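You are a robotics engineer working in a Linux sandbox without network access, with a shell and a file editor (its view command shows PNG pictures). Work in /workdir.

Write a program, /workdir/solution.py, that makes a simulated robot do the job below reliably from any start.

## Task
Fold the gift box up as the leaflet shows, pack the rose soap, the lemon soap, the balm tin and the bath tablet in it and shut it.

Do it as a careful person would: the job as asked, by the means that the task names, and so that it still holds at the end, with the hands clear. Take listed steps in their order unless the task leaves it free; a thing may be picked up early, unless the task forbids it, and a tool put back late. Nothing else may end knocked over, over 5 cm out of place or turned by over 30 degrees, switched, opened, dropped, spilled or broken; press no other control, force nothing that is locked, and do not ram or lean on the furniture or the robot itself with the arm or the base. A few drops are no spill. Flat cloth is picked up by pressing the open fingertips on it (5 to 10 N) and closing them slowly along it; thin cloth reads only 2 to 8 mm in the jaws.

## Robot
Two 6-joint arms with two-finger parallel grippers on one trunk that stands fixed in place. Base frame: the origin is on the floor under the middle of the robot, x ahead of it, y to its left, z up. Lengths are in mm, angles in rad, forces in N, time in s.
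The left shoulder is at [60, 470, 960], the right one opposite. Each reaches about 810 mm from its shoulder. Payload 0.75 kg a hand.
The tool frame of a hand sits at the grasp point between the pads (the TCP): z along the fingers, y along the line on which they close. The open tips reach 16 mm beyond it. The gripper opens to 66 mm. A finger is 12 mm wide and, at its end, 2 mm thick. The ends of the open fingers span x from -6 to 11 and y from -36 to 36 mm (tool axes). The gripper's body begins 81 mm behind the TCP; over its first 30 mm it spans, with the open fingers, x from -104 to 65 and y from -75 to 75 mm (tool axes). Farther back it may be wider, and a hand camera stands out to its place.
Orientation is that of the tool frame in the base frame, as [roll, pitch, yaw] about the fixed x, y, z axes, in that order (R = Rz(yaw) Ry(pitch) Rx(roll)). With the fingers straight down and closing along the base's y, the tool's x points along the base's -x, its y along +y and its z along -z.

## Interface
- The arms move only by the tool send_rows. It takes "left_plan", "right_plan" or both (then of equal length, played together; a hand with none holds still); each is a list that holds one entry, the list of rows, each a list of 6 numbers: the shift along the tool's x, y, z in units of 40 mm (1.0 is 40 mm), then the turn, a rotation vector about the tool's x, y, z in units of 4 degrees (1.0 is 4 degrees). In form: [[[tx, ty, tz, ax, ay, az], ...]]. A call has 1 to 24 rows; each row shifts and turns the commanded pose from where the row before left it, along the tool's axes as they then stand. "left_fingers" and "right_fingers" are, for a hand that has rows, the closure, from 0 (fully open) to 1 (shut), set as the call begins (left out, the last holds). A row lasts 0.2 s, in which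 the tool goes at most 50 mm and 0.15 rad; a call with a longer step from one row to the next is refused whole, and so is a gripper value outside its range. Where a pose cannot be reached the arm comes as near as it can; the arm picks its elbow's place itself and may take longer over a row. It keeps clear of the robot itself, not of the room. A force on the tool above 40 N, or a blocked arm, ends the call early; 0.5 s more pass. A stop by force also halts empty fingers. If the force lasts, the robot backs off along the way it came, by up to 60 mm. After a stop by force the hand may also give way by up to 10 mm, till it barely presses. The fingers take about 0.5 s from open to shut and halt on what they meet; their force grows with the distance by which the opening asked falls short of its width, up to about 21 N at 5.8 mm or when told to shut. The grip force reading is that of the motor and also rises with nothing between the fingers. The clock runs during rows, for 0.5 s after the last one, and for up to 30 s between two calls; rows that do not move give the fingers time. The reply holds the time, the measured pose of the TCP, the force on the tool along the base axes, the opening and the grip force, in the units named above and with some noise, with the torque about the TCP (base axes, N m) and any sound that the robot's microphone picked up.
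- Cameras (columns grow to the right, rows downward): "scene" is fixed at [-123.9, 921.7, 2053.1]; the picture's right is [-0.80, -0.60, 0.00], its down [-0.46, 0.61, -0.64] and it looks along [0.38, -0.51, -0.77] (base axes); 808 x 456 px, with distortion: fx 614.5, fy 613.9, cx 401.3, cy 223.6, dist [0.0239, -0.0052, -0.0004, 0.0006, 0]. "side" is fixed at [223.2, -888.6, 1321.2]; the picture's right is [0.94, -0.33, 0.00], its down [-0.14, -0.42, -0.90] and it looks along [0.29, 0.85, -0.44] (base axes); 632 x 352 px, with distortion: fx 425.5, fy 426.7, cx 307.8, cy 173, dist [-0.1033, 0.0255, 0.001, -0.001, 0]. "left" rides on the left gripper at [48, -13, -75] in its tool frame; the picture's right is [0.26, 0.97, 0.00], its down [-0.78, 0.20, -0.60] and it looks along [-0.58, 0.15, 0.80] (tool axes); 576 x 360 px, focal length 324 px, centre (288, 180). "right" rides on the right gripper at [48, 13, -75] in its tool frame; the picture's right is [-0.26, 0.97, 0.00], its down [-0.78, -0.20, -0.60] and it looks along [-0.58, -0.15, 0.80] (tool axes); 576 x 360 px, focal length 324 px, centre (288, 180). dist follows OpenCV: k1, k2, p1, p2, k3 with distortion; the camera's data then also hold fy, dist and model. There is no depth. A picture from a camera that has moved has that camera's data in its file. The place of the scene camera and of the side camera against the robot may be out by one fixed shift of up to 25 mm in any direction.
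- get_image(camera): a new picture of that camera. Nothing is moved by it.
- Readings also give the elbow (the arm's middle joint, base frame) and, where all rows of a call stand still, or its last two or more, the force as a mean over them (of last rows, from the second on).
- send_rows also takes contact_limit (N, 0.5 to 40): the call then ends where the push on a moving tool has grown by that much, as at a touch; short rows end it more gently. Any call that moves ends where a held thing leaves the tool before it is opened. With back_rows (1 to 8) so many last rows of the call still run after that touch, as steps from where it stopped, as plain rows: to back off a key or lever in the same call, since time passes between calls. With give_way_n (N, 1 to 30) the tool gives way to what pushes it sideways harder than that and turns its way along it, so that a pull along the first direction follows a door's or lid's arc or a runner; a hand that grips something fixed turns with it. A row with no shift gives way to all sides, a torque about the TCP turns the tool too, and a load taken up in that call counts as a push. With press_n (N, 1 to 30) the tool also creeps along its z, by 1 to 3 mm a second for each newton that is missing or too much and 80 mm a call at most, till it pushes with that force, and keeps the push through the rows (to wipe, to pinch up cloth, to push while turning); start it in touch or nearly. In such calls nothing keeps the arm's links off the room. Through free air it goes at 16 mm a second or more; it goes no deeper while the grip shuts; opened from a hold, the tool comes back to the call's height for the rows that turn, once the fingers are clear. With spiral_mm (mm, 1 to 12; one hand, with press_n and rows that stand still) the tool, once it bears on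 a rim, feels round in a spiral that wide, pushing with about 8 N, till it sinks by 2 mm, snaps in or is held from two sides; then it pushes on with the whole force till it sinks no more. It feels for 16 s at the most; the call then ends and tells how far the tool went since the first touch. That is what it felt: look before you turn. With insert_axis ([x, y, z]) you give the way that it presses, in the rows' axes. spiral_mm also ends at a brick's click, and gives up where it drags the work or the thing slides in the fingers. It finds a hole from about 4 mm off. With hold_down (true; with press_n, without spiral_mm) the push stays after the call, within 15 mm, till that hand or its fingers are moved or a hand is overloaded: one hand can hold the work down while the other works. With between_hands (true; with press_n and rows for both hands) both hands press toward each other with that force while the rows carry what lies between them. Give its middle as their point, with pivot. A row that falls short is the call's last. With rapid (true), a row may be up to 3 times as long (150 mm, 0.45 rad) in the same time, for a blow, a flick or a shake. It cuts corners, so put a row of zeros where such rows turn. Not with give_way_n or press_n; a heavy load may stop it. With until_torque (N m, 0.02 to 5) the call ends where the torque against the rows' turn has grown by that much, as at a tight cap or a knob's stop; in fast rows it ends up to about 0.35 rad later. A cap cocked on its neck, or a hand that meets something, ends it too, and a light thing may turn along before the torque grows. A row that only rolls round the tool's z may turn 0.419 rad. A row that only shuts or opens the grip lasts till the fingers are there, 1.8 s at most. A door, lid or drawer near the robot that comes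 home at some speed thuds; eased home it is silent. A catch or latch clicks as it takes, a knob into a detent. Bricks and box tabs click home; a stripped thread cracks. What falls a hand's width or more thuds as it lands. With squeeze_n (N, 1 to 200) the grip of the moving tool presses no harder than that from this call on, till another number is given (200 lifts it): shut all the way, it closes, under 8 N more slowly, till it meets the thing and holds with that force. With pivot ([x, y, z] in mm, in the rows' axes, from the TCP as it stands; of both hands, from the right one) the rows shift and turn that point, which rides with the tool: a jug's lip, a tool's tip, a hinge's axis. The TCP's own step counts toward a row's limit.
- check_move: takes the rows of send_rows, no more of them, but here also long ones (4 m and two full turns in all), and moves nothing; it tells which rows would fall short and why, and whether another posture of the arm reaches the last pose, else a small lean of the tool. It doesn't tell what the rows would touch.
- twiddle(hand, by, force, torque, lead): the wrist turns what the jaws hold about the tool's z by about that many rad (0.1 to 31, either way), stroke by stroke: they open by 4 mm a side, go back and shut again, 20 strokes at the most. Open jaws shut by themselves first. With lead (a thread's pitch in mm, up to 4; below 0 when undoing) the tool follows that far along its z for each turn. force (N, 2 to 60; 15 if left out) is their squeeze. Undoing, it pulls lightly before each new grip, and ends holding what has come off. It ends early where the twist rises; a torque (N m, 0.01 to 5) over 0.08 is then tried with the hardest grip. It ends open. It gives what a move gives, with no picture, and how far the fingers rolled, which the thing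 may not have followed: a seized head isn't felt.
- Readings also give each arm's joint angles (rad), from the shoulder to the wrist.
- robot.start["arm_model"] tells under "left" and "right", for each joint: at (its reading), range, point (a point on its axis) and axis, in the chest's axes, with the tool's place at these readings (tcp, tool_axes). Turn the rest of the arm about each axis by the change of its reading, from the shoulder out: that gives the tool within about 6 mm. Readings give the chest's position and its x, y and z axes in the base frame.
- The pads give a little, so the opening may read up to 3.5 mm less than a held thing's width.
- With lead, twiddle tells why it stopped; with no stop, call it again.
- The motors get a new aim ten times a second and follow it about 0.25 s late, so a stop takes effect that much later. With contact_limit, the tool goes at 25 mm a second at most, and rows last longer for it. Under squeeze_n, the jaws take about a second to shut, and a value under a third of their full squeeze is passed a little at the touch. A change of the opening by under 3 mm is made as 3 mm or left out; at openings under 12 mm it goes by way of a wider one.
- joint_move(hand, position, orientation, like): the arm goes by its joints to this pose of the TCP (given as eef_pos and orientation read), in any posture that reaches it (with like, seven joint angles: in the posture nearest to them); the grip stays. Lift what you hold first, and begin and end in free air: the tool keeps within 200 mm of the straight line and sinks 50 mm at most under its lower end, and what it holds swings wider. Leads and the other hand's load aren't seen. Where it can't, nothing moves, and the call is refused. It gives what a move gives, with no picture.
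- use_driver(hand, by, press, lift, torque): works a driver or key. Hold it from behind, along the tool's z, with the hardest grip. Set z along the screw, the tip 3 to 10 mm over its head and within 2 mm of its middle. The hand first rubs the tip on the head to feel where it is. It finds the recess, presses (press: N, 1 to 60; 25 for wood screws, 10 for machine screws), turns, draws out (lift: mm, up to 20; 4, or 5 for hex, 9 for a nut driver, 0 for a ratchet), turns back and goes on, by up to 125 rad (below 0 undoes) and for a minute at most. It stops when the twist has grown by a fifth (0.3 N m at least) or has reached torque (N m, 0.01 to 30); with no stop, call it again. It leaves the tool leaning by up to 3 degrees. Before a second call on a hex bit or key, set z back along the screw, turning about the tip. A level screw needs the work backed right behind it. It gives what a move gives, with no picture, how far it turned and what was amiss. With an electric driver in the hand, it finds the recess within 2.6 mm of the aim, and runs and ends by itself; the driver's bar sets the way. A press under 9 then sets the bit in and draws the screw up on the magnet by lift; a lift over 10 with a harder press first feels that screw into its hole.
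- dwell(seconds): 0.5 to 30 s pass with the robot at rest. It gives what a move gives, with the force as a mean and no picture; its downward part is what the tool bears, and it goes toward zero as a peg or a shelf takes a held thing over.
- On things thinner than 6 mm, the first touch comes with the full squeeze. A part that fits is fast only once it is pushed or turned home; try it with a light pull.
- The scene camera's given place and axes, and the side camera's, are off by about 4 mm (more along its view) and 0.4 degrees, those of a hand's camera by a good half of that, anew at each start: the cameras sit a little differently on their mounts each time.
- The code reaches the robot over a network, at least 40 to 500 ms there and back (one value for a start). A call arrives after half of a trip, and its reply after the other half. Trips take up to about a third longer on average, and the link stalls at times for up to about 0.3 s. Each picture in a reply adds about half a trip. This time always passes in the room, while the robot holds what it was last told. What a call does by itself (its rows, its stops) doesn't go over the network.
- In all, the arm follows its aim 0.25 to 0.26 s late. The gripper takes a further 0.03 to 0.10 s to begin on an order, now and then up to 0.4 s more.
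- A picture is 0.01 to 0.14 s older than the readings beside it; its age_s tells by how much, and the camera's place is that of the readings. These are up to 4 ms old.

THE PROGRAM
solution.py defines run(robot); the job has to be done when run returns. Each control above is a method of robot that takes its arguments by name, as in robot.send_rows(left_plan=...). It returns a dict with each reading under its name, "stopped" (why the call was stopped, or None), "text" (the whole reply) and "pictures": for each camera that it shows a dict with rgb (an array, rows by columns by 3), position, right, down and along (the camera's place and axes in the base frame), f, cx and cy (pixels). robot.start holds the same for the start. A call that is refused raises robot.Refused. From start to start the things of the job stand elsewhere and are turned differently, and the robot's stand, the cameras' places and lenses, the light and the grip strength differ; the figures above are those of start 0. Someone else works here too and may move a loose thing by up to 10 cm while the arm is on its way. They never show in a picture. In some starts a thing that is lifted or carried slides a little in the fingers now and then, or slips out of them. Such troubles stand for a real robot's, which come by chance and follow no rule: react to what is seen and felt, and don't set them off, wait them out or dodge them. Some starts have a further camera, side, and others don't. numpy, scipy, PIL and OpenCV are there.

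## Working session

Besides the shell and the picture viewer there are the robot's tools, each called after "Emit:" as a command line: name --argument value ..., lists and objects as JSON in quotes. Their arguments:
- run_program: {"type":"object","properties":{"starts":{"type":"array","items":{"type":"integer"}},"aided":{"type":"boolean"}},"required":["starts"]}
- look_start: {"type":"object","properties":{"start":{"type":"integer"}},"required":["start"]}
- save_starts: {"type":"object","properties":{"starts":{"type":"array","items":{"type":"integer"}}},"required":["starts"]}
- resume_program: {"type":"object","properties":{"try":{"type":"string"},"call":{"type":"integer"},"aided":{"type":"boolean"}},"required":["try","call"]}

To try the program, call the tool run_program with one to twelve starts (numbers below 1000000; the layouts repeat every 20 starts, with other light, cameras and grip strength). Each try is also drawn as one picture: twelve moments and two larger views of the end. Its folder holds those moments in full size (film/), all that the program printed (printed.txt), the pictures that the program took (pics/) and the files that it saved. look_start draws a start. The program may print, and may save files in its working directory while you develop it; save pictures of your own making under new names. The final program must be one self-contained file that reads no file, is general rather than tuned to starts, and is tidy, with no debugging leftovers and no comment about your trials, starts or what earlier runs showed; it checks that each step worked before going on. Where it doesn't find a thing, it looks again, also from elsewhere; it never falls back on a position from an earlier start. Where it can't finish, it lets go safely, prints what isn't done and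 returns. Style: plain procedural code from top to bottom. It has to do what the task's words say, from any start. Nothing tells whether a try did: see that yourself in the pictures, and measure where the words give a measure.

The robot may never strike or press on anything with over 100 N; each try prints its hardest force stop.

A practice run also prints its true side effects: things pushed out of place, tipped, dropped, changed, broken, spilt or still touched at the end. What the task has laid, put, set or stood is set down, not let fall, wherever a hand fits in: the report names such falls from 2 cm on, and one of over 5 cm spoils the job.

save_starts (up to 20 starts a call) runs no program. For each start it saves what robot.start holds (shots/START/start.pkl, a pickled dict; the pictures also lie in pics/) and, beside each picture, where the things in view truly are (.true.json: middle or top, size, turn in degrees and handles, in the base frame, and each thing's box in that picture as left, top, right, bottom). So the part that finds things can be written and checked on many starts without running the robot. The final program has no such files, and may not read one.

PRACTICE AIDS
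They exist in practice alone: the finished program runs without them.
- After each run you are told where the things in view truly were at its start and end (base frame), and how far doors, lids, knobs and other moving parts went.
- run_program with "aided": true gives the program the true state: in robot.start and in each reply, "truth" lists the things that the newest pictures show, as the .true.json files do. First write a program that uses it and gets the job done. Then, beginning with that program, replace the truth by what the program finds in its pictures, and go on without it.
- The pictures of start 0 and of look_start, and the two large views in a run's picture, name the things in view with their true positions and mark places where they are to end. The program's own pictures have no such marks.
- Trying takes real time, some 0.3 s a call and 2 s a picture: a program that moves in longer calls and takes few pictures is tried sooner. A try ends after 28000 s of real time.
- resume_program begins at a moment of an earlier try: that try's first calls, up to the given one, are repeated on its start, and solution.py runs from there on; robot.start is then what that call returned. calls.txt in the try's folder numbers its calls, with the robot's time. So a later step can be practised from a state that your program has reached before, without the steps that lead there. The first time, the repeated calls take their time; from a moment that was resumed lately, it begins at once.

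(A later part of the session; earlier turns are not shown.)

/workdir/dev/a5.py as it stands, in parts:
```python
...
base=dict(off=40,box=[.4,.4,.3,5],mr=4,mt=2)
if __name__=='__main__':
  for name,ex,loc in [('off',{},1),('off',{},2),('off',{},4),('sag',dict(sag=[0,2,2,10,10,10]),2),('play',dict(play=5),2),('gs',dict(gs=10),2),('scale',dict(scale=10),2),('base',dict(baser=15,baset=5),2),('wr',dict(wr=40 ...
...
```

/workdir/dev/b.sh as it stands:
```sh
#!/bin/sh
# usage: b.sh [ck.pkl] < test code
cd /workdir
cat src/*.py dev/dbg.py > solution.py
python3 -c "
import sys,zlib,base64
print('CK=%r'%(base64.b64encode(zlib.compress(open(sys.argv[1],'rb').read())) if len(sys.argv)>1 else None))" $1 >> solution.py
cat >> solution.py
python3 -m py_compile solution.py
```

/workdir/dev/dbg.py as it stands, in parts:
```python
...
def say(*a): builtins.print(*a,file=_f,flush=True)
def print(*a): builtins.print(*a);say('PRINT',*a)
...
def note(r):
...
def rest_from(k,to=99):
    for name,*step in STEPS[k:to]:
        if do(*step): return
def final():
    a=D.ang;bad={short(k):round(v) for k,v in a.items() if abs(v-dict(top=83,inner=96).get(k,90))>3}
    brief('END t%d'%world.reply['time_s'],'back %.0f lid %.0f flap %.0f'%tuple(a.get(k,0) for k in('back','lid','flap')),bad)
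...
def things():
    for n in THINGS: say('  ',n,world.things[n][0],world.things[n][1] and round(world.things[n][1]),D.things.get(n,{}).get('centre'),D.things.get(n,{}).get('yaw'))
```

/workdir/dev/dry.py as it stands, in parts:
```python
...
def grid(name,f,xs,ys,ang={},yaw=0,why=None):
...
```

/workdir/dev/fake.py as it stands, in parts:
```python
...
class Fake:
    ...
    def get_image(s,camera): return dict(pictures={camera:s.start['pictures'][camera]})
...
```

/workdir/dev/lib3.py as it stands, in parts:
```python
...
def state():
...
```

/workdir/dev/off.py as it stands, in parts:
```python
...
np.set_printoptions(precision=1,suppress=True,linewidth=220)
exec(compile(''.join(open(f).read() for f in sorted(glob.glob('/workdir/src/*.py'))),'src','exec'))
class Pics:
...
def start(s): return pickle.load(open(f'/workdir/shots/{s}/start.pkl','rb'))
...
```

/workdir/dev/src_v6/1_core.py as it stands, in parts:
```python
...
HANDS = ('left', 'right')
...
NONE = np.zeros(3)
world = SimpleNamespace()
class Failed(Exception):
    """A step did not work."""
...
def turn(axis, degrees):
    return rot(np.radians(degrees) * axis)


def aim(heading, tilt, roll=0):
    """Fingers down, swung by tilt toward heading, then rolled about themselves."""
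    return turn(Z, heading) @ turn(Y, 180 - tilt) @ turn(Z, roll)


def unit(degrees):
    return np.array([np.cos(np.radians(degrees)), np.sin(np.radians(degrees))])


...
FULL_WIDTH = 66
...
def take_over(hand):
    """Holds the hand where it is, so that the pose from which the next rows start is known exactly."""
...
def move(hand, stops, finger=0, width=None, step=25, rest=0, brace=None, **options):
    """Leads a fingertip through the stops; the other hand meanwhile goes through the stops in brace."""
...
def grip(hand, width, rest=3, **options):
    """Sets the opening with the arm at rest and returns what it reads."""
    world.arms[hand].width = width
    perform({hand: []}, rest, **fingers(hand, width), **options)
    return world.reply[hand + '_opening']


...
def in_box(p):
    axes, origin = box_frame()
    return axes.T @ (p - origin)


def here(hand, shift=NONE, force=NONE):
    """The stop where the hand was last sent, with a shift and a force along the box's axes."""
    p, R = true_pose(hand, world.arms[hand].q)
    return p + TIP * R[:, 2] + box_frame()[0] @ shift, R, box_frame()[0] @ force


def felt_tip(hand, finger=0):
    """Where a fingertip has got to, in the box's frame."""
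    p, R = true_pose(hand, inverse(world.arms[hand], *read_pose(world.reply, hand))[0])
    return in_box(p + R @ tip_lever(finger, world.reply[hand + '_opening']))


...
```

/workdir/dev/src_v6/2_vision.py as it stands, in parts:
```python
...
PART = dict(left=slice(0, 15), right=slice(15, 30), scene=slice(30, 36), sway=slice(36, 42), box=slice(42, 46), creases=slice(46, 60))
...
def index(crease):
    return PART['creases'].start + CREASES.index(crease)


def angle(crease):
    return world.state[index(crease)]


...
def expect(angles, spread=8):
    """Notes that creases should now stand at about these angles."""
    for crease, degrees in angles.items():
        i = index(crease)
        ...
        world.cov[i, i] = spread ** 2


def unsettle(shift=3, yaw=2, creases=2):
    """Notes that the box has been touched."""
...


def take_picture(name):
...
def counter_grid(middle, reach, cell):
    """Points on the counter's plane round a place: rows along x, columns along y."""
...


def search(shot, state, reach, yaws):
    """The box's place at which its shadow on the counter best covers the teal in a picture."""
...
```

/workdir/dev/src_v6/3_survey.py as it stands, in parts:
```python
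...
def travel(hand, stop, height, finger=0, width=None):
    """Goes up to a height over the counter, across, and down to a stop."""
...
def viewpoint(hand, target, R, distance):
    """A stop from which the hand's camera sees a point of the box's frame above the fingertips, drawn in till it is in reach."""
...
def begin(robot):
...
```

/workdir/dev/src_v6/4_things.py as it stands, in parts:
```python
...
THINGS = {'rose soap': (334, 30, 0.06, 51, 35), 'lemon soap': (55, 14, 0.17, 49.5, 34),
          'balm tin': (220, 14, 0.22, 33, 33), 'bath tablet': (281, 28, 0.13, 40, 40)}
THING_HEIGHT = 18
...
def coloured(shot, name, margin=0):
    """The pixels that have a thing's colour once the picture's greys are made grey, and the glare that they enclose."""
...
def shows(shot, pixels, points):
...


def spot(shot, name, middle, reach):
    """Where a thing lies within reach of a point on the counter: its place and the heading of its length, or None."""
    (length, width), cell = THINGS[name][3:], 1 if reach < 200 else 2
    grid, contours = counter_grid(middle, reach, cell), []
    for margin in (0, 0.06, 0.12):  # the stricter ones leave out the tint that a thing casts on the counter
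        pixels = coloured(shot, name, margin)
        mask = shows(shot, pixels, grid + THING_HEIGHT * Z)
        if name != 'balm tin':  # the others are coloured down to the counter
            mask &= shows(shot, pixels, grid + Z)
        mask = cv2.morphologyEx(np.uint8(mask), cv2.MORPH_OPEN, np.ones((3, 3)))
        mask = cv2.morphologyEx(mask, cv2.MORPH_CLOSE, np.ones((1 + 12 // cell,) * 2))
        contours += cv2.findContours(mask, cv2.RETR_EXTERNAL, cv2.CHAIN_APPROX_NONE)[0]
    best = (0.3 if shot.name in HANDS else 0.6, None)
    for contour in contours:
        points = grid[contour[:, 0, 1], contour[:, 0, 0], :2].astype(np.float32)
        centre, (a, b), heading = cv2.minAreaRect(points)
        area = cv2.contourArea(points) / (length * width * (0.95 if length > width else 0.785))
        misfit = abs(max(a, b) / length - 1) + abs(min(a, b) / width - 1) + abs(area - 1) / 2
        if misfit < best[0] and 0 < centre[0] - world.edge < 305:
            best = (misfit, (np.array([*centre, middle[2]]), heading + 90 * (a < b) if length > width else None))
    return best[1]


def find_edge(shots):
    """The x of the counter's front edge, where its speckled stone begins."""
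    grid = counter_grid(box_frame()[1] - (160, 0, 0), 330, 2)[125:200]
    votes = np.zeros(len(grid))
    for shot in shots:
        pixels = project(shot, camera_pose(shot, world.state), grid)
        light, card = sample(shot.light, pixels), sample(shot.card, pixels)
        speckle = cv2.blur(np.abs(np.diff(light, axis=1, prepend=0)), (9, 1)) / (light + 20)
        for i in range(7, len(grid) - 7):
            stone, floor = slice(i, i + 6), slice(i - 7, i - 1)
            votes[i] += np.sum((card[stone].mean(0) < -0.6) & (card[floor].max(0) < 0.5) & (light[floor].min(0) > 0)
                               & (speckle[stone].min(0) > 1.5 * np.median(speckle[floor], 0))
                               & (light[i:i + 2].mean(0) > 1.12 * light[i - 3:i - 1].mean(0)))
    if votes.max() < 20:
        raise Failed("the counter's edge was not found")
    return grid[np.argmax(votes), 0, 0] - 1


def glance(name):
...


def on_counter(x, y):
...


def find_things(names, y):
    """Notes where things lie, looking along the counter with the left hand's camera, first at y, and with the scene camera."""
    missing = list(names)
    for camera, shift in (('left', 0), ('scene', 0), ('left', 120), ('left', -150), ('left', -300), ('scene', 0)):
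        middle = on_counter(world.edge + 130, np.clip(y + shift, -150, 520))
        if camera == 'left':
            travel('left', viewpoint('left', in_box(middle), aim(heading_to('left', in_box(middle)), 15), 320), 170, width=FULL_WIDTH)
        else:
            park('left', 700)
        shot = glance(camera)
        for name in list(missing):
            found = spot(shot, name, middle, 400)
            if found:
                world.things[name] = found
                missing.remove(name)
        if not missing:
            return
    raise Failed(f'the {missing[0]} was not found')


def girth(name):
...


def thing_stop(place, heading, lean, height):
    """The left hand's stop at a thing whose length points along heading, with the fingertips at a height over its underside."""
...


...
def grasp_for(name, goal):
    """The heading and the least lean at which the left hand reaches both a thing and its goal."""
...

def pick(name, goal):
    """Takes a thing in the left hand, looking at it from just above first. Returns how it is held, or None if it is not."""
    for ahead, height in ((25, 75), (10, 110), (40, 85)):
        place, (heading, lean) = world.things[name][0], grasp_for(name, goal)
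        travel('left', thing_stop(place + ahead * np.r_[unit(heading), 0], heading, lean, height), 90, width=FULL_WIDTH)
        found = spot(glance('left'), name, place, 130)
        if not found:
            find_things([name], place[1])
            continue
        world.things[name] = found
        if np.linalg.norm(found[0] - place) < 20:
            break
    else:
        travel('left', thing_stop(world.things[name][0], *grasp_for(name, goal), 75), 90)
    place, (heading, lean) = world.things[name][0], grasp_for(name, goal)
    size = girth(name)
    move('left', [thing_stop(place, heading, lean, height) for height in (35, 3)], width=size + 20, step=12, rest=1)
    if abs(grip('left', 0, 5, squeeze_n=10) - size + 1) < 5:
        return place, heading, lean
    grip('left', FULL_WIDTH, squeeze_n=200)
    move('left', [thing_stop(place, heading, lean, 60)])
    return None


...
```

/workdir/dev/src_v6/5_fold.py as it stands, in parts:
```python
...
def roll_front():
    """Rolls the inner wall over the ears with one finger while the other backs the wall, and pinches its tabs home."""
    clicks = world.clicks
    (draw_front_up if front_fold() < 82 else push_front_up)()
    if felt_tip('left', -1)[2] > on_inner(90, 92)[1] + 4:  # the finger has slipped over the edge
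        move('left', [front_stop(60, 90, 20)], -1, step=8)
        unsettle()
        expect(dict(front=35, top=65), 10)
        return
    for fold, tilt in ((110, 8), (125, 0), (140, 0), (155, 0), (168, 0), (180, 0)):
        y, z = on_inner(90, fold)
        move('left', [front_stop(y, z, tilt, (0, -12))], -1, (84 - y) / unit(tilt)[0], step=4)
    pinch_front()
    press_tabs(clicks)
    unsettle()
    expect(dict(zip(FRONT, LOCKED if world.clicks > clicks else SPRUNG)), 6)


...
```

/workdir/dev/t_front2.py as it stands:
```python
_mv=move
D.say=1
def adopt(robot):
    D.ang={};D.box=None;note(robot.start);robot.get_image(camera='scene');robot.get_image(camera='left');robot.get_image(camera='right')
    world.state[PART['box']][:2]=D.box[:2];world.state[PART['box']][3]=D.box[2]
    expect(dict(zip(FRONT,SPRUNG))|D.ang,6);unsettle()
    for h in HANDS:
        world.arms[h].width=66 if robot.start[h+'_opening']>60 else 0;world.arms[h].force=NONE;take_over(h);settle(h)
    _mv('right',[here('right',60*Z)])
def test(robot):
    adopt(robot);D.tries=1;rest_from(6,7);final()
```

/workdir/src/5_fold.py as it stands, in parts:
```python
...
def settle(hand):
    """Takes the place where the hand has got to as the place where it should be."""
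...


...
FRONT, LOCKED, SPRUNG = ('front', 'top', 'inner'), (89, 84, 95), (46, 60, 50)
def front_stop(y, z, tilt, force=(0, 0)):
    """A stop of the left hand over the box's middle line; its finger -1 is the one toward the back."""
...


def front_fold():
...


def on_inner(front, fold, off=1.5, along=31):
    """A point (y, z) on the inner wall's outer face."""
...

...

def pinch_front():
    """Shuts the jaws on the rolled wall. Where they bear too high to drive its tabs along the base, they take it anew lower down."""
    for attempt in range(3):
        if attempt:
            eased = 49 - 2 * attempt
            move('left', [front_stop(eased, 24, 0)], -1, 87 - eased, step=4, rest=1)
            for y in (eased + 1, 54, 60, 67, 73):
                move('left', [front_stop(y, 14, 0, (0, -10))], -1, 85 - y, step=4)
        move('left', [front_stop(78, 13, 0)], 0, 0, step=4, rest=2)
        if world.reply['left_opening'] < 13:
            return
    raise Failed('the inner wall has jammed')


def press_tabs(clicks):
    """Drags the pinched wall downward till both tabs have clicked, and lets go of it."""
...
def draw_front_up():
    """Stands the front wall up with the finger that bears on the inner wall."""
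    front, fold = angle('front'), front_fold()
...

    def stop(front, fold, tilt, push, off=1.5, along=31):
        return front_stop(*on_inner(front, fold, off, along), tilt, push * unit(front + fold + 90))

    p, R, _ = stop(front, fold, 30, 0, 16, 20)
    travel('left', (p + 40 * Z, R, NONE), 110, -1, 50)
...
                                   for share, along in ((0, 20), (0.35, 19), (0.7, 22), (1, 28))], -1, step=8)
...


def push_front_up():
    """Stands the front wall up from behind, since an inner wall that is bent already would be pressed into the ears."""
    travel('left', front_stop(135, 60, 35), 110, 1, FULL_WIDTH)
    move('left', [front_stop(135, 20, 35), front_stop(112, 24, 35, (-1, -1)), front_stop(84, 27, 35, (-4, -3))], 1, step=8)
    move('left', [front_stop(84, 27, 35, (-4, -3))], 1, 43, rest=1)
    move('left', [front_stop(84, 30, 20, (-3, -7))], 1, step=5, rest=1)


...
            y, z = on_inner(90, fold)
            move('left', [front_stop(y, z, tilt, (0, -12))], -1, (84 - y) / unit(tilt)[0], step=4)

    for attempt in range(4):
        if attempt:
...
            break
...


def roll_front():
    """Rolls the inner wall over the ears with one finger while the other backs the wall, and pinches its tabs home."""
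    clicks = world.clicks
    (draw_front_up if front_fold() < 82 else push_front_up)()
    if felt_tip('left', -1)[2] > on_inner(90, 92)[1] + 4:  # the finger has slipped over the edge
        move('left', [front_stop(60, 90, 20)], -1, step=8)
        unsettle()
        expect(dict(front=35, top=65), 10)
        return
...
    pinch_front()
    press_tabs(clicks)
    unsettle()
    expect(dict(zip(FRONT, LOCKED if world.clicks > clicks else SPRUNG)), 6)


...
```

```bash
cd /workdir; cat runs/136_start122/sum.txt; python3 - <<'E'
s=open('src/5_fold.py').read()
old=s[s.index("    front, fold = angle('front'), front_fold()\n\n    def stop(front, fold, tilt"):s.index("def push_front_up")]
new='''    front, fold = angle('front'), front_fold()
    upright = np.interp(front, (37, 45), (90, 85))  # a wall that springs back little would overshoot and push the ears in

    def stop(front, fold, tilt, push, off=1.5, along=31):
        return front_stop(*on_inner(front, fold, off, along), tilt, push * unit(front + fold + 90))

    p, R, _ = stop(front, fold, 30, 0, 16, 20)
    travel('left', (p + 40 * Z, R, NONE), 110, -1, 50)
    move('left', [(p, R, NONE)] + [stop(front + share * (upright - 3 - front), fold + share * max(70 - fold, 0), 30, 3 * share, 1.5, along)
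                                   for share, along in ((0, 20), (0.35, 19), (0.7, 22), (1, 28))], -1, step=8)
    move('left', [stop(upright - 1, max(fold, 75), 28, 5), stop(upright, 92, 20, 6)], -1, 43, step=5, rest=1)


'''
s=s.replace(old,new)
old=s[s.index("    for fold, tilt in ((110, 8), (125, 0), (140, 0), (155, 0)"):s.index("    pinch_front()\n")]
s=s.replace(old,"    sweep_front()\n")
s=s.replace("def roll_front():",'''def sweep_front():
    """Leads the inner wall round. Where it rides on the ears, the finger eases off so that they spring back."""
    def sweep(*stages):
        for fold, tilt in stages:
            y, z = on_inner(90, fold)
            move('left', [front_stop(y, z, tilt, (0, -12))], -1, (84 - y) / unit(tilt)[0], step=4)

    for attempt in range(4):
        if attempt:
            move('left', [front_stop(47 + attempt, 40, 8), front_stop(47 + attempt, 52, 20)], -1, 43, step=5, rest=1)
        sweep((110, 8), (125, 0), (140, 0))
        if felt_tip('left', -1)[2] < 27:
            break
    sweep((155, 0), (168, 0), (180, 0))


def roll_front():''')
open('src/5_fold.py','w').write(s)
E
sed 's/@@//' > dev/t_sweep.py <<'E'
def test(robot):
    D.ang={};D.box=None;note(robot.start);robot.get_image(camera='scene');robot.get_image(camera='left');robot.get_image(camera='right')
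    world.state[PART['box']][:2]=np.array(D.box[:2])+(1,-2);world.state[PART['box']][3]=D.box[2]
    for h in HANDS:
        world.arms[h].width=robot.start[h+'_opening'] if h=='left' else 0;world.arms[h].force=NONE;take_over(h);settle(h)
    move('right',[here('right',force=-22*Z)]);say('-- go')
    move('left', [front_stop(54, 22, 0,(0,-12))], -1, 30, step=4)
    move('left', [front_stop(48, 40, 8), front_stop(48, 52, 20)], -1, 43, step=5, rest=1)
    c=world.clicks;sweep_front();pinch_front();press_tabs(c);final()
E
sh dev/b.sh runs/135_start122/ck_6.pkl < dev/t_sweep.py
```

```text
[382. -39.  -1.   0.] {'top': 88, 'inner': 29, 'front': 87, 'nfe': 98, 'ffe': 98, 'fbe': 86, 'nbe': 84, 'far': 92, 'near': 92} L [ 2.8 54.4 32.4] 33.7 [2.3, -3.9, 14.7]
```

Emit:
resume_program --try "134_start122" --call 243 --aided true

```text
start 122: the program ran to its end; ended at 564 s after 20 calls; force stops 0; side effects: guest box is still touched; picture: runs/137_start122/film.png
truly, at the start (base frame, mm): gift box middle [384.0, -102.0, 839.0], turned -171.0 degrees; rose soap middle [444.0, 224.0, 847.0], turned -110.0 degrees; gift box inside top [384.0, -103.0, 841.0], turned -171.0 degrees; lemon soap middle [360.0, 144.0, 847.0], turned -77.0 degrees; balm tin middle [444.0, 143.0, 847.0], turned 8.0 degrees; bath tablet middle [351.0, 236.0, 847.0], turned -13.0 degrees; gift box right front ear middle [271.0, -12.0, 839.0], turned to -0.0 degrees (shut 90.0, open 0.0); gift box right side middle [287.0, -117.0, 839.0], turned to 0.0 degrees (shut 90.0, open 0.0); gift box front wall middle [368.0, 1.0, 839.0], turned to -0.0 degrees (shut 90.0, open 0.0); gift box wall top middle [364.0, 25.0, 839.0], turned to 0.0 degrees (shut 90.0, open 0.0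); gift box inner wall middle [361.0, 49.0, 839.0], turned to 0.0 degrees (shut 90.0, open 0.0); gift box right back ear middle [303.0, -218.0, 839.0], turned to 0.0 degrees (shut 90.0, open 0.0); gift box back wall middle [400.0, -204.0, 839.0], turned to -0.0 degrees (shut 90.0, open 0.0); gift box left front ear middle [465.0, 18.0, 839.0], turned to -0.0 degrees (shut 90.0, open 0.0); gift box left side middle [481.0, -87.0, 839.0], turned to 0.0 degrees (shut 90.0, open 0.0); UV steriliser start button middle [544.0, 300.0, 868.0], slid to -0.0 (shut 0.0, open 2.0)
truly, at the end (base frame, mm): gift box middle [381.0, -39.0, 839.0], turned 179.0 degrees; rose soap middle [410.0, 351.0, 847.0], turned -90.0 degrees; gift box inside top [381.0, -41.0, 841.0], turned 179.0 degrees; lemon soap middle [373.0, 292.0, 847.0], turned -90.0 degrees; balm tin middle [296.0, 294.0, 847.0], turned 9.0 degrees; bath tablet middle [452.0, 294.0, 847.0], turned -12.0 degrees; gift box wall top middle [383.0, 40.0, 883.0], turned to 82.8 degrees (shut 90.0, open 0.0); gift box back wall middle [380.0, -142.0, 840.0], turned to 0.0 degrees (shut 90.0, open 0.0); gift box left back ear middle [433.0, -120.0, 861.0], turned to 85.6 degrees (shut 90.0, open 0.0); gift box right back ear middle [327.0, -119.0, 861.0], turned to 84.5 degrees (shut 90.0, open 0.0); gift box inner wall middle [383.0, 36.0, 862.0], turned to 96.1 degrees (shut 90.0, open 0.0); gift box front wall middle [383.0, 43.0, 861.0], turned to 89.3 degrees (shut 90.0, open 0.0); gift box left side middle [458.0, -40.0, 861.0], turned to 88.6 degrees (shut 90.0, open 0.0); gift box right front ear middle [333.0, 40.0, 862.0], turned to 89.5 degrees (shut 90.0, open 0.0); gift box right side middle [304.0, -38.0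, 861.0], turned to 88.6 degrees (shut 90.0, open 0.0); gift box lid middle [378.0, -240.0, 840.0], turned to -0.0 degrees (shut 90.0, open 0.0)
truly, parts that move: gift box right front ear turns from 90 (shut) to 0 (open) degrees: -0 at the start, -0 to 98.1 on the way, 89.5 at the end; gift box right side turns from 90 (shut) to 0 (open) degrees: 0 at the start, 0 to 91.8 on the way, 88.6 at the end; gift box front wall turns from 90 (shut) to 0 (open) degrees: -0 at the start, -0 to 89.6 on the way, 89.3 at the end; gift box wall top turns from 90 (shut) to 0 (open) degrees: 0 at the start, 0 to 98.5 on the way, 82.8 at the end; gift box inner wall turns from 90 (shut) to 0 (open) degrees: 0 at the start, 0 to 97.9 on the way, 96.1 at the end; gift box right back ear turns from 90 (shut) to 0 (open) degrees: 0 at the start, 0 to 84.5 on the way, 84.5 at the end; gift box back wall turns from 90 (shut) to 0 (open) degrees: -0 at the start, -0 to 0.1 on the way, 0 at the end; gift box left front ear turns from 90 (shut) to 0 (open) degrees: -0 at the start, -0 to -0 on the way, -0 at the end
```

```bash
cd /workdir; cat $(ls -d runs/* | tail -1)/out.txt | cut -c1-150 | head -40; sh dev/b.sh runs/135_start122/ck_6.pkl < dev/t_front2.py
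```

```text
201 r[0 -32 9] e[0 0 0] o0 box(382,-39 y-1 t0) top=88 inner=27 front=87 nfe=98 fbe=86 nbe=84 far=92 near=92 box(382,-39 y-1 t0) top=88 inner=27 front=
-- go
202 l[0 54 22] e[-1 1 -10] o30 inner=51 front=89 top=98 nfe=91
203 l[0 48 52] e[1 2 -1] o44 inner=25 top=72 front=77 nfe=88 far=84 near=84
204 l[0 45 35] e[-2 6 -18] o40 inner=45 front=88 top=96 nfe=90 far=90 near=90
205 l[0 49 28] e[-4 4 -16] o36 inner=49 top=98
206 l[0 54 22] e[-4 2 -13] o30 inner=56
207 l[0 60 17] e[-5 -1 -9] o24 inner=60
208 l[0 67 15] e[-5 -4 -6] o20 inner=77 top=86
212 l[0 73 14] e[-5 1 -7] o11 inner=98 top=82 !!heard: click, click stopped in row 2 (left hand): the held thing left the tool; the commanded pose is 
213 l[0 78 13] e[-5 1 -6] o8
214 grip l 30->30.3 inner=96
## END t564 back 0 lid 0 flap 0 {'fbe': 86, 'nbe': 84}
```

Emit:
resume_program --try "134_start122" --call 237 --aided true

```text
start 122: the program ran to its end; ended at 583 s after 35 calls; force stops 1, the hardest at 41 N; side effects: none; picture: runs/138_start122/film.png
truly, at the start (base frame, mm): gift box middle [384.0, -102.0, 839.0], turned -171.0 degrees; rose soap middle [444.0, 224.0, 847.0], turned -110.0 degrees; gift box inside top [384.0, -103.0, 841.0], turned -171.0 degrees; lemon soap middle [360.0, 144.0, 847.0], turned -77.0 degrees; balm tin middle [444.0, 143.0, 847.0], turned 8.0 degrees; bath tablet middle [351.0, 236.0, 847.0], turned -13.0 degrees; gift box right front ear middle [271.0, -12.0, 839.0], turned to -0.0 degrees (shut 90.0, open 0.0); gift box right side middle [287.0, -117.0, 839.0], turned to 0.0 degrees (shut 90.0, open 0.0); gift box front wall middle [368.0, 1.0, 839.0], turned to -0.0 degrees (shut 90.0, open 0.0); gift box wall top middle [364.0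, 25.0, 839.0], turned to 0.0 degrees (shut 90.0, open 0.0); gift box inner wall middle [361.0, 49.0, 839.0], turned to 0.0 degrees (shut 90.0, open 0.0); gift box right back ear middle [303.0, -218.0, 839.0], turned to 0.0 degrees (shut 90.0, open 0.0); gift box back wall middle [400.0, -204.0, 839.0], turned to -0.0 degrees (shut 90.0, open 0.0); gift box left front ear middle [465.0, 18.0, 839.0], turned to -0.0 degrees (shut 90.0, open 0.0); gift box left side middle [481.0, -87.0, 839.0], turned to 0.0 degrees (shut 90.0, open 0.0); UV steriliser start button middle [544.0, 300.0, 868.0], slid to -0.0 (shut 0.0, open 2.0)
truly, at the end (base frame, mm): gift box middle [380.0, -41.0, 840.0], turned 179.0 degrees; rose soap middle [410.0, 351.0, 847.0], turned -90.0 degrees; gift box inside top [380.0, -42.0, 841.0], turned 179.0 degrees; lemon soap middle [373.0, 292.0, 847.0], turned -90.0 degrees; balm tin middle [296.0, 294.0, 847.0], turned 9.0 degrees; bath tablet middle [452.0, 294.0, 847.0], turned -12.0 degrees; gift box left back ear middle [431.0, -122.0, 861.0], turned to 85.6 degrees (shut 90.0, open 0.0); gift box right back ear middle [326.0, -120.0, 861.0], turned to 84.4 degrees (shut 90.0, open 0.0); gift box left side middle [457.0, -42.0, 861.0], turned to 88.6 degrees (shut 90.0, open 0.0); gift box right side middle [303.0, -39.0, 861.0], turned to 88.6 degrees (shut 90.0, open 0.0); gift box back wall middle [378.0, -144.0, 840.0], turned to 0.0 degrees (shut 90.0, open 0.0); gift box wall top middle [382.0, 38.0, 883.0], turned to 83.3 degrees (shut 90.0, open 0.0); gift box inner wall middle [382.0, 34.0, 862.0], turned to 95.7 degrees (shut 90.0, open 0.0); gift box front wall middle [382.0, 41.0, 861.0], turned to 89.3 degrees (shut 90.0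, open 0.0); gift box left front ear middle [432.0, 37.0, 862.0], turned to 89.6 degrees (shut 90.0, open 0.0); gift box right front ear middle [332.0, 39.0, 862.0], turned to 89.5 degrees (shut 90.0, open 0.0)
truly, parts that move: gift box right front ear turns from 90 (shut) to 0 (open) degrees: -0 at the start, -42.3 to 166 on the way, 89.5 at the end; gift box right side turns from 90 (shut) to 0 (open) degrees: 0 at the start, 0 to 149.3 on the way, 88.6 at the end; gift box front wall turns from 90 (shut) to 0 (open) degrees: -0 at the start, -0 to 90 on the way, 89.3 at the end; gift box wall top turns from 90 (shut) to 0 (open) degrees: 0 at the start, -0.1 to 116.4 on the way, 83.3 at the end; gift box inner wall turns from 90 (shut) to 0 (open) degrees: 0 at the start, 0 to 107.2 on the way, 95.7 at the end; gift box right back ear turns from 90 (shut) to 0 (open) degrees: 0 at the start, -42.2 to 164.6 on the way, 84.4 at the end; gift box back wall turns from 90 (shut) to 0 (open) degrees: -0 at the start, -1.5 to 4 on the way, 0 at the end; gift box left front ear turns from 90 (shut) to 0 (open) degrees: -0 at the start, -71.8 to 168.1 on the way, 89.6 at the end
```

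```bash
cd /workdir; cat $(ls -d runs/* | tail -1)/out.txt | cut -c1-150 | head -40
```

```text
201 r[1 -35 69] e[1 0 1] o0 box(382,-39 y-1 t0) fbe=86 nbe=84 far=84 near=84 ffe=87 nfe=86 front=46 top=64 box(382,-39 y-1 t0) fbe=86 nbe=84 far=84 ne
204 r[0 -28 10] e[0 0 -1] o0
206 LOOK left n8 hits232 0.96 m0.02 s[136, 50, 50] [382.  -42.5 839.   -0.7] nbe=88/84
-- roll_front
207 l[0 118 104] e[2 1 2] o50 box(382,-41 y-1 t0)
208 l[0 58 63] e[-3 1 -3] o50 top=77 inner=2 front=76
209 l[0 48 49] e[-3 2 -7] o43 top=94 inner=7 front=84 nfe=98 ffe=98 far=90 near=90
210 l[0 45 35] e[-2 3 1] o39 inner=17 far=92 near=92
211 l[0 49 28] e[-2 2 4] o36 top=85 inner=36 front=86
212 l[0 54 22] e[-3 3 -12] o30 inner=55 front=88 top=98 nfe=90 ffe=90
216 l[0 60 17] e[-4 0 -9] o24 inner=68 top=92 far=89 near=89 !!stopped in row 3 (left hand): the held thing left the tool; the commanded pose is now t
217 l[0 67 15] e[-4 -2 -6] o19 inner=79 top=85
218 l[0 73 14] e[-4 -3 -5] o14 inner=99 top=73
219 l[0 78 13] e[-4 1 -5] o8 inner=107 front=90
220 grip l 18->18.1 inner=98 top=81 !!heard: click, click
221 l[0 78 28] e[1 1 1] o18
222 grip l 0->8.9
223 l[0 78 12] e[2 1 8] o10 box(380,-40 y-1 t0) top=83
224 grip l 0->8.5
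226 grip l 30->30.3 inner=96
229 LOOK left n8 hits178 0.85 m0.01 s[72, -46, -51] [381.3 -43.6 838.9  -1.2] nbe=90/84 ffe=85/90 nfe=84/90
230 r[-1 -25 79] e[0 0 1] o0
## 6@230:O
== checkpoint 7 call 230
## END t583 back 0 lid 0 flap 0 {'fbe': 86, 'nbe': 84}
```

```bash
cd /workdir; grep -n "^def " src/2_vision.py src/3_survey.py | tr '\n' ' '; python3 - <<'E'
import re
s=open('src/2_vision.py').read()+open('src/3_survey.py').read()+open('src/1_core.py').read()
for n in ('take_picture','camera_pose','project','counter_grid','viewpoint','travel','heading_to','park','survey','begin'):
    m=re.search(r'^def %s\(.*?(?=^\S)'%n,s+'\nx',re.S|re.M);print(m.group(0).rstrip()+'\n')
E
```

```text
src/2_vision.py:6:def mirrored(points): src/2_vision.py:10:def blank_panels(): src/2_vision.py:39:def panel_map(): src/2_vision.py:49:def panel_at(x, y): src/2_vision.py:53:def outline_samples(): src/2_vision.py:70:def panel_frames(state): src/2_vision.py:81:def first_hit(Rs, ts, eye, points): src/2_vision.py:105:def index(crease): src/2_vision.py:109:def angle(crease): src/2_vision.py:113:def stands(crease, least): src/2_vision.py:118:def expect(angles, spread=8): src/2_vision.py:126:def unsettle(shift=3, yaw=2, creases=2): src/2_vision.py:134:def take_picture(name): src/2_vision.py:151:def camera_pose(shot, state): src/2_vision.py:159:def project(shot, camera, points): src/2_vision.py:169:def sample(image, pixels): src/2_vision.py:174:def visible_rim(shot, state): src/2_vision.py:200:def match_rim(shot, pixels, normal, kind, reach): src/2_vision.py:220:def jacobian(function, state, parts): src/2_vision.py:230:def silhouette(shot, state): src/2_vision.py:238:def fit(shot, prior, cov, reach, state=None): src/2_vision.py:274:def counter_grid(middle, reach, cell): src/2_vision.py:280:def search(shot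, state, reach, yaws): src/2_vision.py:300:def forget_sway(): src/2_vision.py:307:def trusted(result): src/2_vision.py:311:def look(name, guesses=({},), reach=16): src/2_vision.py:333:def calibrate_mount(hand, shots): src/3_survey.py:3:def travel(hand, stop, height, finger=0, width=None): src/3_survey.py:12:def presses(hand): src/3_survey.py:16:def park(hand, y=430): src/3_survey.py:22:def make_way_for(hand): src/3_survey.py:27:def viewpoint(hand, target, R, distance): src/3_survey.py:39:def view(hand, target, R, distance=230, height=110, **options): src/3_survey.py:45:def overview(guesses=({},)): src/3_survey.py:56:def heading_to(hand, target): src/3_survey.py:62:def find_blank(): src/3_survey.py:74:def calibrate(hand): src/3_survey.py:91:def begin(robot): src/3_survey.py:100:def survey(): def take_picture(name):
    picture = world.robot.get_image(camera=name)['pictures'][name]
    rgb = cv2.GaussianBlur(np.asarray(picture['rgb'], np.float32), (0, 0), 0.7)
    red, green, blue = cv2.split(rgb)
    shot = SimpleNamespace(name=name, rgb=rgb, light=green, place=np.array(picture['position'], float), axes=picture_axes(picture),
                           teal=(green + blue) / 2 - red - 1.5 * np.maximum(np.abs(green - blue) - 0.15 * green, 0),
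                           focal=np.array([picture['f'], picture.get('fy', picture['f'])]), dist=picture.get('dist', [0] * 5),
                           centre=np.array([picture['cx'], picture['cy']]) - 0.5, size=np.array(green.shape[::-1]))
    shot.tan = (red - blue) / (green + 20)
    shot.card = np.where((shot.teal > 0.2 * (green + 8)) & (green > 25), 1, np.where(rgb.min(2) > 90, -1, 0)).astype(np.float32)
    if name in HANDS:
        arm = world.arms[name]
        R = shot.axes @ arm.camera_axes.T
        shot.q = inverse(arm, shot.place - R @ arm.camera_place, R)[0]
    return shot

def camera_pose(shot, state):
    error = state[PART[shot.name]]
    if shot.name == 'scene':
        return shot.place + error[:3], rot(error[3:]) @ shot.axes
    arm, (p, R) = world.arms[shot.name], true_pose(shot.name, shot.q, state)
    return p + R @ (arm.camera_place + error[9:12]), R @ rot(error[12:]) @ arm.camera_axes

def project(shot, camera, points):
    local = (points - camera[0]) @ camera[1]
    x, y = np.moveaxis(local[..., :2] / np.maximum(local[..., 2:], 5), -1, 0)
    k1, k2, p1, p2, k3 = shot.dist
    r = np.minimum(x * x + y * y, 1.5)
    scale = 1 + k1 * r + k2 * r ** 2 + k3 * r ** 3
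    return np.stack([x * scale + 2 * p1 * x * y + p2 * (r + 2 * x * x),
                     y * scale + 2 * p2 * x * y + p1 * (r + 2 * y * y)], -1) * shot.focal + shot.centre

def counter_grid(middle, reach, cell):
    """Points on the counter's plane round a place: rows along x, columns along y."""
    steps = np.arange(-reach, reach + 1, cell)
    return middle + np.stack(np.meshgrid(steps, steps, [0], indexing='ij'), -1)[:, :, 0]

def viewpoint(hand, target, R, distance):
    """A stop from which the hand's camera sees a point of the box's frame above the fingertips, drawn in till it is in reach."""
    arm = world.arms[hand]
    p, R, force = at(target - R @ (arm.camera_place + distance * np.array([-0.42, 0.13 * SIDE[hand], 0.9]) - TIP * Z), R)
    for _ in range(40):
        if reachable(hand, (p, R), 0.1):
            break
        inward = (arm.shoulder - p) * (1, 1, 0)
        p = p + 8 * inward / np.linalg.norm(inward)
    return p, R, force

def travel(hand, stop, height, finger=0, width=None):
    """Goes up to a height over the counter, across, and down to a stop."""
    level = box_frame()[1][2] + height
    now = here(hand)
    stops = [(np.r_[p[:2], level], R, NONE) for p, R, _ in (now, stop) if p[2] < level - 5]
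    stops = [s for s in stops if reachable(hand, s, 0)]
    move(hand, stops + [stop], finger, width, step=45)

def heading_to(hand, target):
    """The direction from a shoulder to a point, in the box's frame."""
    x, y, _ = target - in_box(world.arms[hand].shoulder)
    return np.degrees(np.arctan2(y, x))

def park(hand, y=430):
    place = np.array([270, y * SIDE[hand], COUNTER_HEIGHT + 230])
    if np.linalg.norm(here(hand)[0] - place) > 30:
        travel(hand, (place, aim(0, 0), NONE), 170, width=FULL_WIDTH)

def survey():
    find_blank()
    world.edge = find_edge(calibrate('left') + calibrate('right'))
    park('right')
    look('scene')
    find_things(THINGS, box_frame()[1][1] + 280)

def begin(robot):
    world.robot, world.reply, world.clicks, world.things, world.locked = robot, robot.start, 0, {}, {}
    world.arms = {hand: new_arm(robot.start, hand) for hand in HANDS}
    world.state, world.cov = np.zeros(len(SPREAD)), np.diag(SPREAD ** 2)
    world.state[PART['box']] = 450, 0, COUNTER_HEIGHT, 0
    for hand in HANDS:
        take_over(hand)
```

```bash
cd /workdir; python3 - <<'E'
s=open('src/4_things.py').read()
s=s.replace('''def find_edge(shots):''','''def spot_standing(shot, name, middle, reach):
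    """Where a thing stands on its edge within reach of a point: its place and the heading of the face that is seen, or None."""
    (length, width), eye, grid = THINGS[name][3:], shot.camera[0], counter_grid(middle, reach, 1.5)
    rim = [unit(a) for a in range(0, 360, 20)] if length == width else [(1, 1), (1, -1), (-1, -1), (-1, 1)]
    body = np.array([(u, v, w) for u, v in rim for w in ((1,) if name == 'balm tin' else (1, -1))]) * (length, width, THING_HEIGHT) / 2
    postures = body + THING_HEIGHT / 2 * Z, body[:, (2, 0, 1)] + girth(name) / 2 * Z, body[:, (2, 1, 0)] + max(length, girth(name)) / 2 * Z

    def outline(points):  # as the camera sees them against the counter
        return cv2.convexHull(np.float32(eye + (points - eye) * (middle[2] - eye[2]) / (points[:, 2:] - eye[2]))[:, :2].copy())

    def match(patch, points):
        place = middle
        for _ in range(3):
            model = outline(place + points)
            place = place + np.r_[(patch.min(0) + patch.max(0) - model.min(0) - model.max(0))[0], 0] * 0.45
        common = cv2.intersectConvexConvex(patch, model)[0]
        return common / (cv2.contourArea(patch) + cv2.contourArea(model) - common), place

    mask = cv2.morphologyEx(np.uint8(shows(shot, coloured(shot, name), grid)), cv2.MORPH_OPEN, np.ones((3, 3)))
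    best = (0.8, None)
    for contour in cv2.findContours(mask, cv2.RETR_EXTERNAL, cv2.CHAIN_APPROX_SIMPLE)[0]:
        patch = outline(grid[contour[:, 0, 1], contour[:, 0, 0]])
        if not 250 < cv2.contourArea(patch) < 7000:
            continue
        toward = eye[:2] - patch.mean((0, 1))
        for heading in np.degrees(np.arctan2(toward[1], toward[0])) + np.arange(-88, 90, 8):
            for standing, points in enumerate(postures):
                overlap, place = match(patch, points @ turn(Z, heading).T)
                if overlap - 0.03 * bool(standing) > best[0] and 0 < place[0] - world.edge < 305:
                    best = (overlap - 0.03 * bool(standing), (place, heading) if standing else None)
    return best[1]


def find_edge(shots):''')
open('src/4_things.py','w').write(s)
E
cat > dev/t_stand.py <<'E'
import sys,glob,json,os,re,time
src=''.join(open(f).read() for f in sorted(glob.glob('/workdir/src/*.py'))).replace("    return best[1]\n\n\ndef find_edge","    return best\n\n\ndef find_edge")
exec(src)
EDGE={k:357 for k in(0,1,8,14,16)}|{k:307 for k in(12,15,19)}|{k:257 for k in(2,5,7,10,11,13,17,18)}|{k:207 for k in(3,4,6,9)}
def load(f):
    j=json.load(open(f[:-4]+'.json'));j['rgb']=cv2.imread(f)[...,::-1];name=f[:-4].split('_')[-1]
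    world.robot=SimpleNamespace(get_image=lambda camera:{'pictures':{camera:j}})
    world.arms={name:SimpleNamespace(camera_axes=np.eye(3),camera_place=NONE)};globals()['inverse']=lambda *a:[0]
    s=take_picture(name);s.camera=(s.place,s.axes);return s
def job(a):
    f,names=a;world.edge=EDGE[int(re.search(r'start(\d+)',f)[1])%20];s=load(f);out=[]
    mid=np.array([world.edge+130,250,838.])
    for n in names:
        sc,r=spot_standing(s,n,mid,400);fl=spot(s,n,mid,400)
        out.append((f,n,sc,r,fl))
    return out
if __name__=='__main__':
    from multiprocessing import Pool
    if sys.argv[1]=='pos':
        jobs=[(f,['balm tin']) for f in sorted(glob.glob('runs/134_start128/pics/*.png')) if 78<=int(os.path.basename(f)[:3])<=162]
        jobs+=[(f,['bath tablet']) for f in sorted(glob.glob('runs/134_start125/pics/*.png')) if 409<=int(os.path.basename(f)[:3])<=470]
        for o in Pool(6).map(job,jobs):
            f,n,sc,r,fl=o[0]
            if r or fl or sc>.8: print(f[-12:-4],n[:6],'%.2f'%sc,r and (r[0][:2].round().tolist(),round(r[1])),'flat',fl and fl[0][:2].round().tolist())
    else:
        fs=[f for d in sys.argv[2:] for f in sorted(glob.glob(f'runs/{d}/pics/*.png')) if f.endswith(('left.png','scene.png'))];t=time.time();n=0
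        for o in Pool(6).map(job,[(f,list(THINGS)) for f in fs]):
            for f,nm,sc,r,fl in o:
                if r: n+=1;print(f[9:17],f[-12:-4],nm[:6],'%.2f'%sc,r[0][:2].round().tolist(),round(r[1]),'flat',fl and fl[0][:2].round().tolist())
        print(len(fs),'pictures',n,time.time()-t)
E
nproc; python3 dev/t_stand.py pos
```

```text
2
085_left balm t 0.82 None flat [500.0, 153.0]
097_left balm t 0.91 None flat [502.0, 156.0]
05_scene balm t 0.81 ([500.0, 189.0], -154) flat None
109_left balm t 0.89 None flat [501.0, 155.0]
16_scene balm t 0.81 ([500.0, 190.0], -154) flat None
120_left balm t 0.89 None flat [501.0, 156.0]
131_left balm t 0.81 ([508.0, 160.0], 171) flat [502.0, 159.0]
136_left balm t 0.80 None flat [502.0, 159.0]
140_left balm t 0.80 None flat [502.0, 159.0]
151_left balm t 0.82 ([496.0, 164.0], 179) flat None
155_left balm t 0.84 ([501.0, 159.0], 180) flat None
157_left balm t 0.81 ([496.0, 164.0], -181) flat None
14_scene bath t 0.93 None flat [456.0, 253.0]
418_left bath t 0.84 ([451.0, 276.0], 157) flat None
420_left bath t 0.89 ([466.0, 271.0], 150) flat [482.0, 267.0]
424_left bath t 0.89 ([466.0, 271.0], 150) flat [482.0, 267.0]
426_left bath t 0.86 ([452.0, 278.0], 155) flat None
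428_left bath t 0.89 ([466.0, 271.0], 150) flat [482.0, 268.0]
438_left bath t 0.84 ([459.0, 276.0], 176) flat None
440_left bath t 0.88 ([478.0, 272.0], 183) flat [493.0, 269.0]
444_left bath t 0.89 ([478.0, 271.0], 182) flat [493.0, 268.0]
446_left bath t 0.85 ([462.0, 273.0], 184) flat None
448_left bath t 0.88 ([478.0, 272.0], 175) flat [493.0, 268.0]
62_scene bath t 0.87 None flat [435.0, 367.0]
464_left bath t 0.81 ([432.0, 386.0], 26) flat None
466_left bath t 0.87 ([448.0, 387.0], 203) flat [461.0, 387.0]
468_left bath t 0.88 ([431.0, 389.0], 26) flat None
470_left bath t 0.88 ([448.0, 386.0], 202) flat [462.0, 387.0]
```

```bash
cd /workdir; python3 - <<'E'
s=open('src/4_things.py').read()
a=s.index('def spot_standing');b=s.index('def find_edge')
s=s[:a]+'''def postures(name):
    """Points round a thing's coloured part as it lies, stands on its side and stands on its end, its top then facing x."""
    length, width = THINGS[name][3:]
    rim = [unit(a) for a in range(0, 360, 20)] if length == width else [(1, 1), (1, -1), (-1, -1), (-1, 1)]
    body = np.array([(u, v, w) for u, v in rim for w in ((1,) if name == 'balm tin' else (1, -1))]) * (length, width, THING_HEIGHT) / 2
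    return body + THING_HEIGHT / 2 * Z, body[:, (2, 0, 1)] + girth(name) / 2 * Z, body[:, (2, 1, 0)] + max(length, girth(name)) / 2 * Z


def spot_standing(shots, name, middle, reach):
    """Where the pictures show a thing standing on its edge rather than lying: its place and the heading that it faces, or None."""
    grid, views = counter_grid(middle, reach, 1.5), []

    def outline(eye, points):  # as the camera sees them against the counter
        return cv2.convexHull(np.float32(eye + (points - eye) * (middle[2] - eye[2]) / (points[:, 2:] - eye[2]))[:, :2].copy())

    def match(eye, patch, points):
        place = middle
        for _ in range(3):
            model = outline(eye, place + points)
            place = place + np.r_[(patch.min(0) + patch.max(0) - model.min(0) - model.max(0))[0], 0] * 0.45
        common = cv2.intersectConvexConvex(patch, model)[0]
        return common / (cv2.contourArea(patch) + cv2.contourArea(model) - common), *place

    for shot in shots:
        mask = cv2.morphologyEx(np.uint8(shows(shot, coloured(shot, name), grid)), cv2.MORPH_OPEN, np.ones((3, 3)))
        patches = [outline(shot.camera[0], grid[contour[:, 0, 1], contour[:, 0, 0]])
                   for contour in cv2.findContours(mask, cv2.RETR_EXTERNAL, cv2.CHAIN_APPROX_SIMPLE)[0]]
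        patches = [patch for patch in patches if 250 < cv2.contourArea(patch) < 7000]
        if patches:
            views.append((shot.camera[0], patches))
    best = (0.7, None)
    for heading in range(0, 360, 10) if views else ():
        R = turn(Z, heading)
        for standing, points in enumerate(postures(name)):
            fits = np.array([max(match(eye, patch, points @ R.T) for patch in patches) for eye, patches in views])
            overlap, place = fits[:, 0].mean() - np.ptp(fits[:, 1:], axis=0).max() / 200, fits[:, 1:].mean(0)
            turned_away = name == 'balm tin' and any((eye - place) @ R[:, 0] < 0 for eye, _ in views)
            score = (overlap - 0.02) * (not turned_away) if standing else overlap * len(views) / len(shots)
            if score > best[0] and 0 < place[0] - world.edge < 305:
                best = (score, (place, heading) if standing else None)
    return best[1]


'''+s[b:]
s=s.replace('''    missing = list(names)
''','''    missing, shots = list(names), []
''').replace('''        shot = glance(camera)
        for name in list(missing):
            found = spot(shot, name, middle, 400)
''','''        shots.append(glance(camera))
        for name in list(missing):
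            found = spot(shots[-1], name, middle, 400)
''').replace('''            return
    raise Failed(f'the {missing[0]} was not found')
''','''            return
    for name in missing:
        sightings = (spot_standing([shot], name, on_counter(world.edge + 130, 150), 450) for shot in shots)
        if not any(seen and lay_flat(name, seen[0]) for seen in sightings):
            raise Failed(f'the {name} was not found')
''')
s=s.replace('''def pick(name, goal):''','''def lay_flat(name, place):
    """Looks at a place from several sides and, if the thing stands there on its edge, tips it over. Tells whether it did."""
    shots = []
    for heading in (-85, -40, 5, 50):
        travel('left', viewpoint('left', in_box(place), aim(heading, 15), 240), 150, width=FULL_WIDTH)
        shots.append(glance('left'))
    seen = spot_standing(shots, name, place, 110)
    if not seen:
        return False
    place, facing = seen

    def room(way):
        landing = place + 45 * way
        return min(landing[0] - world.edge, world.edge + 300 - landing[0], np.abs(in_box(landing)).max() - 70,
                   *(np.linalg.norm(landing - world.things[other][0]) - 20 for other in world.things if other != name))

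    back = -np.r_[unit(facing), 0]
    way = back if name == 'balm tin' else max((back, -back), key=room)  # the tin is to lie with its label up
    if place[0] + 60 * way[0] < world.edge:
        raise Failed(f"the {name} stands too near the counter's edge")
    world.things[name] = place, facing + 90
    heading, lean = grasp_for(name, (place, 90))
    travel('left', thing_stop(place - 32 * way, heading, lean, 70), 110, width=0)
    move('left', [thing_stop(place + along * way, heading, lean, height) for along, height in ((-32, 27), (14, 27), (4, 70))], step=5)
    world.things[name] = place + 30 * way, facing + 90 if 'soap' in name else None
    return True


def pick(name, goal):''')
s=s.replace('''        found = spot(glance('left'), name, place, 130)
        if not found:
''','''        shot = glance('left')
        found = spot(shot, name, place, 130)
        if (not found or spot_standing([shot], name, place, 130)) and lay_flat(name, (found or [place])[0]):
            return None
        if not found:
''')
s=s.replace('''    move('left', [thing_stop(place, heading, lean, 60)])
    return None''','''    move('left', [thing_stop(place, heading, lean, 60)])
    lay_flat(name, place)
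    return None''')
open('src/4_things.py','w').write(s)
E
sh dev/b.sh <<'E'
def test(robot):
    begin(robot);D.tries=1;rest_from(0,1);final()
E
cat > dev/t_lay.py <<'E'
def test(robot):
    D.say=1;D.ang={};D.box=None;D.things={};note(robot.start)
    for c in ('scene','left','right'): robot.get_image(camera=c)
    for h in HANDS:
        world.arms[h].width=robot.start[h+'_opening'];world.arms[h].force=NONE;take_over(h);settle(h)
    grip('left',66,squeeze_n=200);move('left',[here('left',60*Z)])
    if not D.box or 'gift box' not in D.things: robot.get_image(camera='scene')
    world.state[PART['box']][:2]=D.box[:2];world.state[PART['box']][3]=D.box[2]
    for n in THINGS:
        if n in D.things and D.things[n]['centre'][2]<853: world.things[n]=on_counter(*D.things[n]['centre'][:2]),(D.things[n]['yaw'] if 'soap' in n else None)
    if FOLDED:
        world.locked = dict(zip(FRONT, LOCKED)) | dict.fromkeys(('near', 'far', 'near front ear', 'far front ear'), 89)
        expect(world.locked|{'near back ear':89,'far back ear':89,'back':22,'lid':19,'flap':51,'near wing':94,'far wing':94},3);unsettle()
    D.tries=1;things()
    try: find_things([NAME],200)
    finally: things()
    rest_from(*((11,12) if FOLDED else (1,2)));things();final()
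_lf=lay_flat;_ss=spot_standing
def lay_flat(n,p): say('-- lay_flat',n,p);r=_lf(n,p);say('->',r,D.things.get(n,{}).get('centre'));return r
def spot_standing(sh,n,*a): r=_ss(sh,n,*a);say('   standing?',len(sh),n,r,D.things.get(n,{}).get('centre'));return r
E
```

```text
(no output)
```

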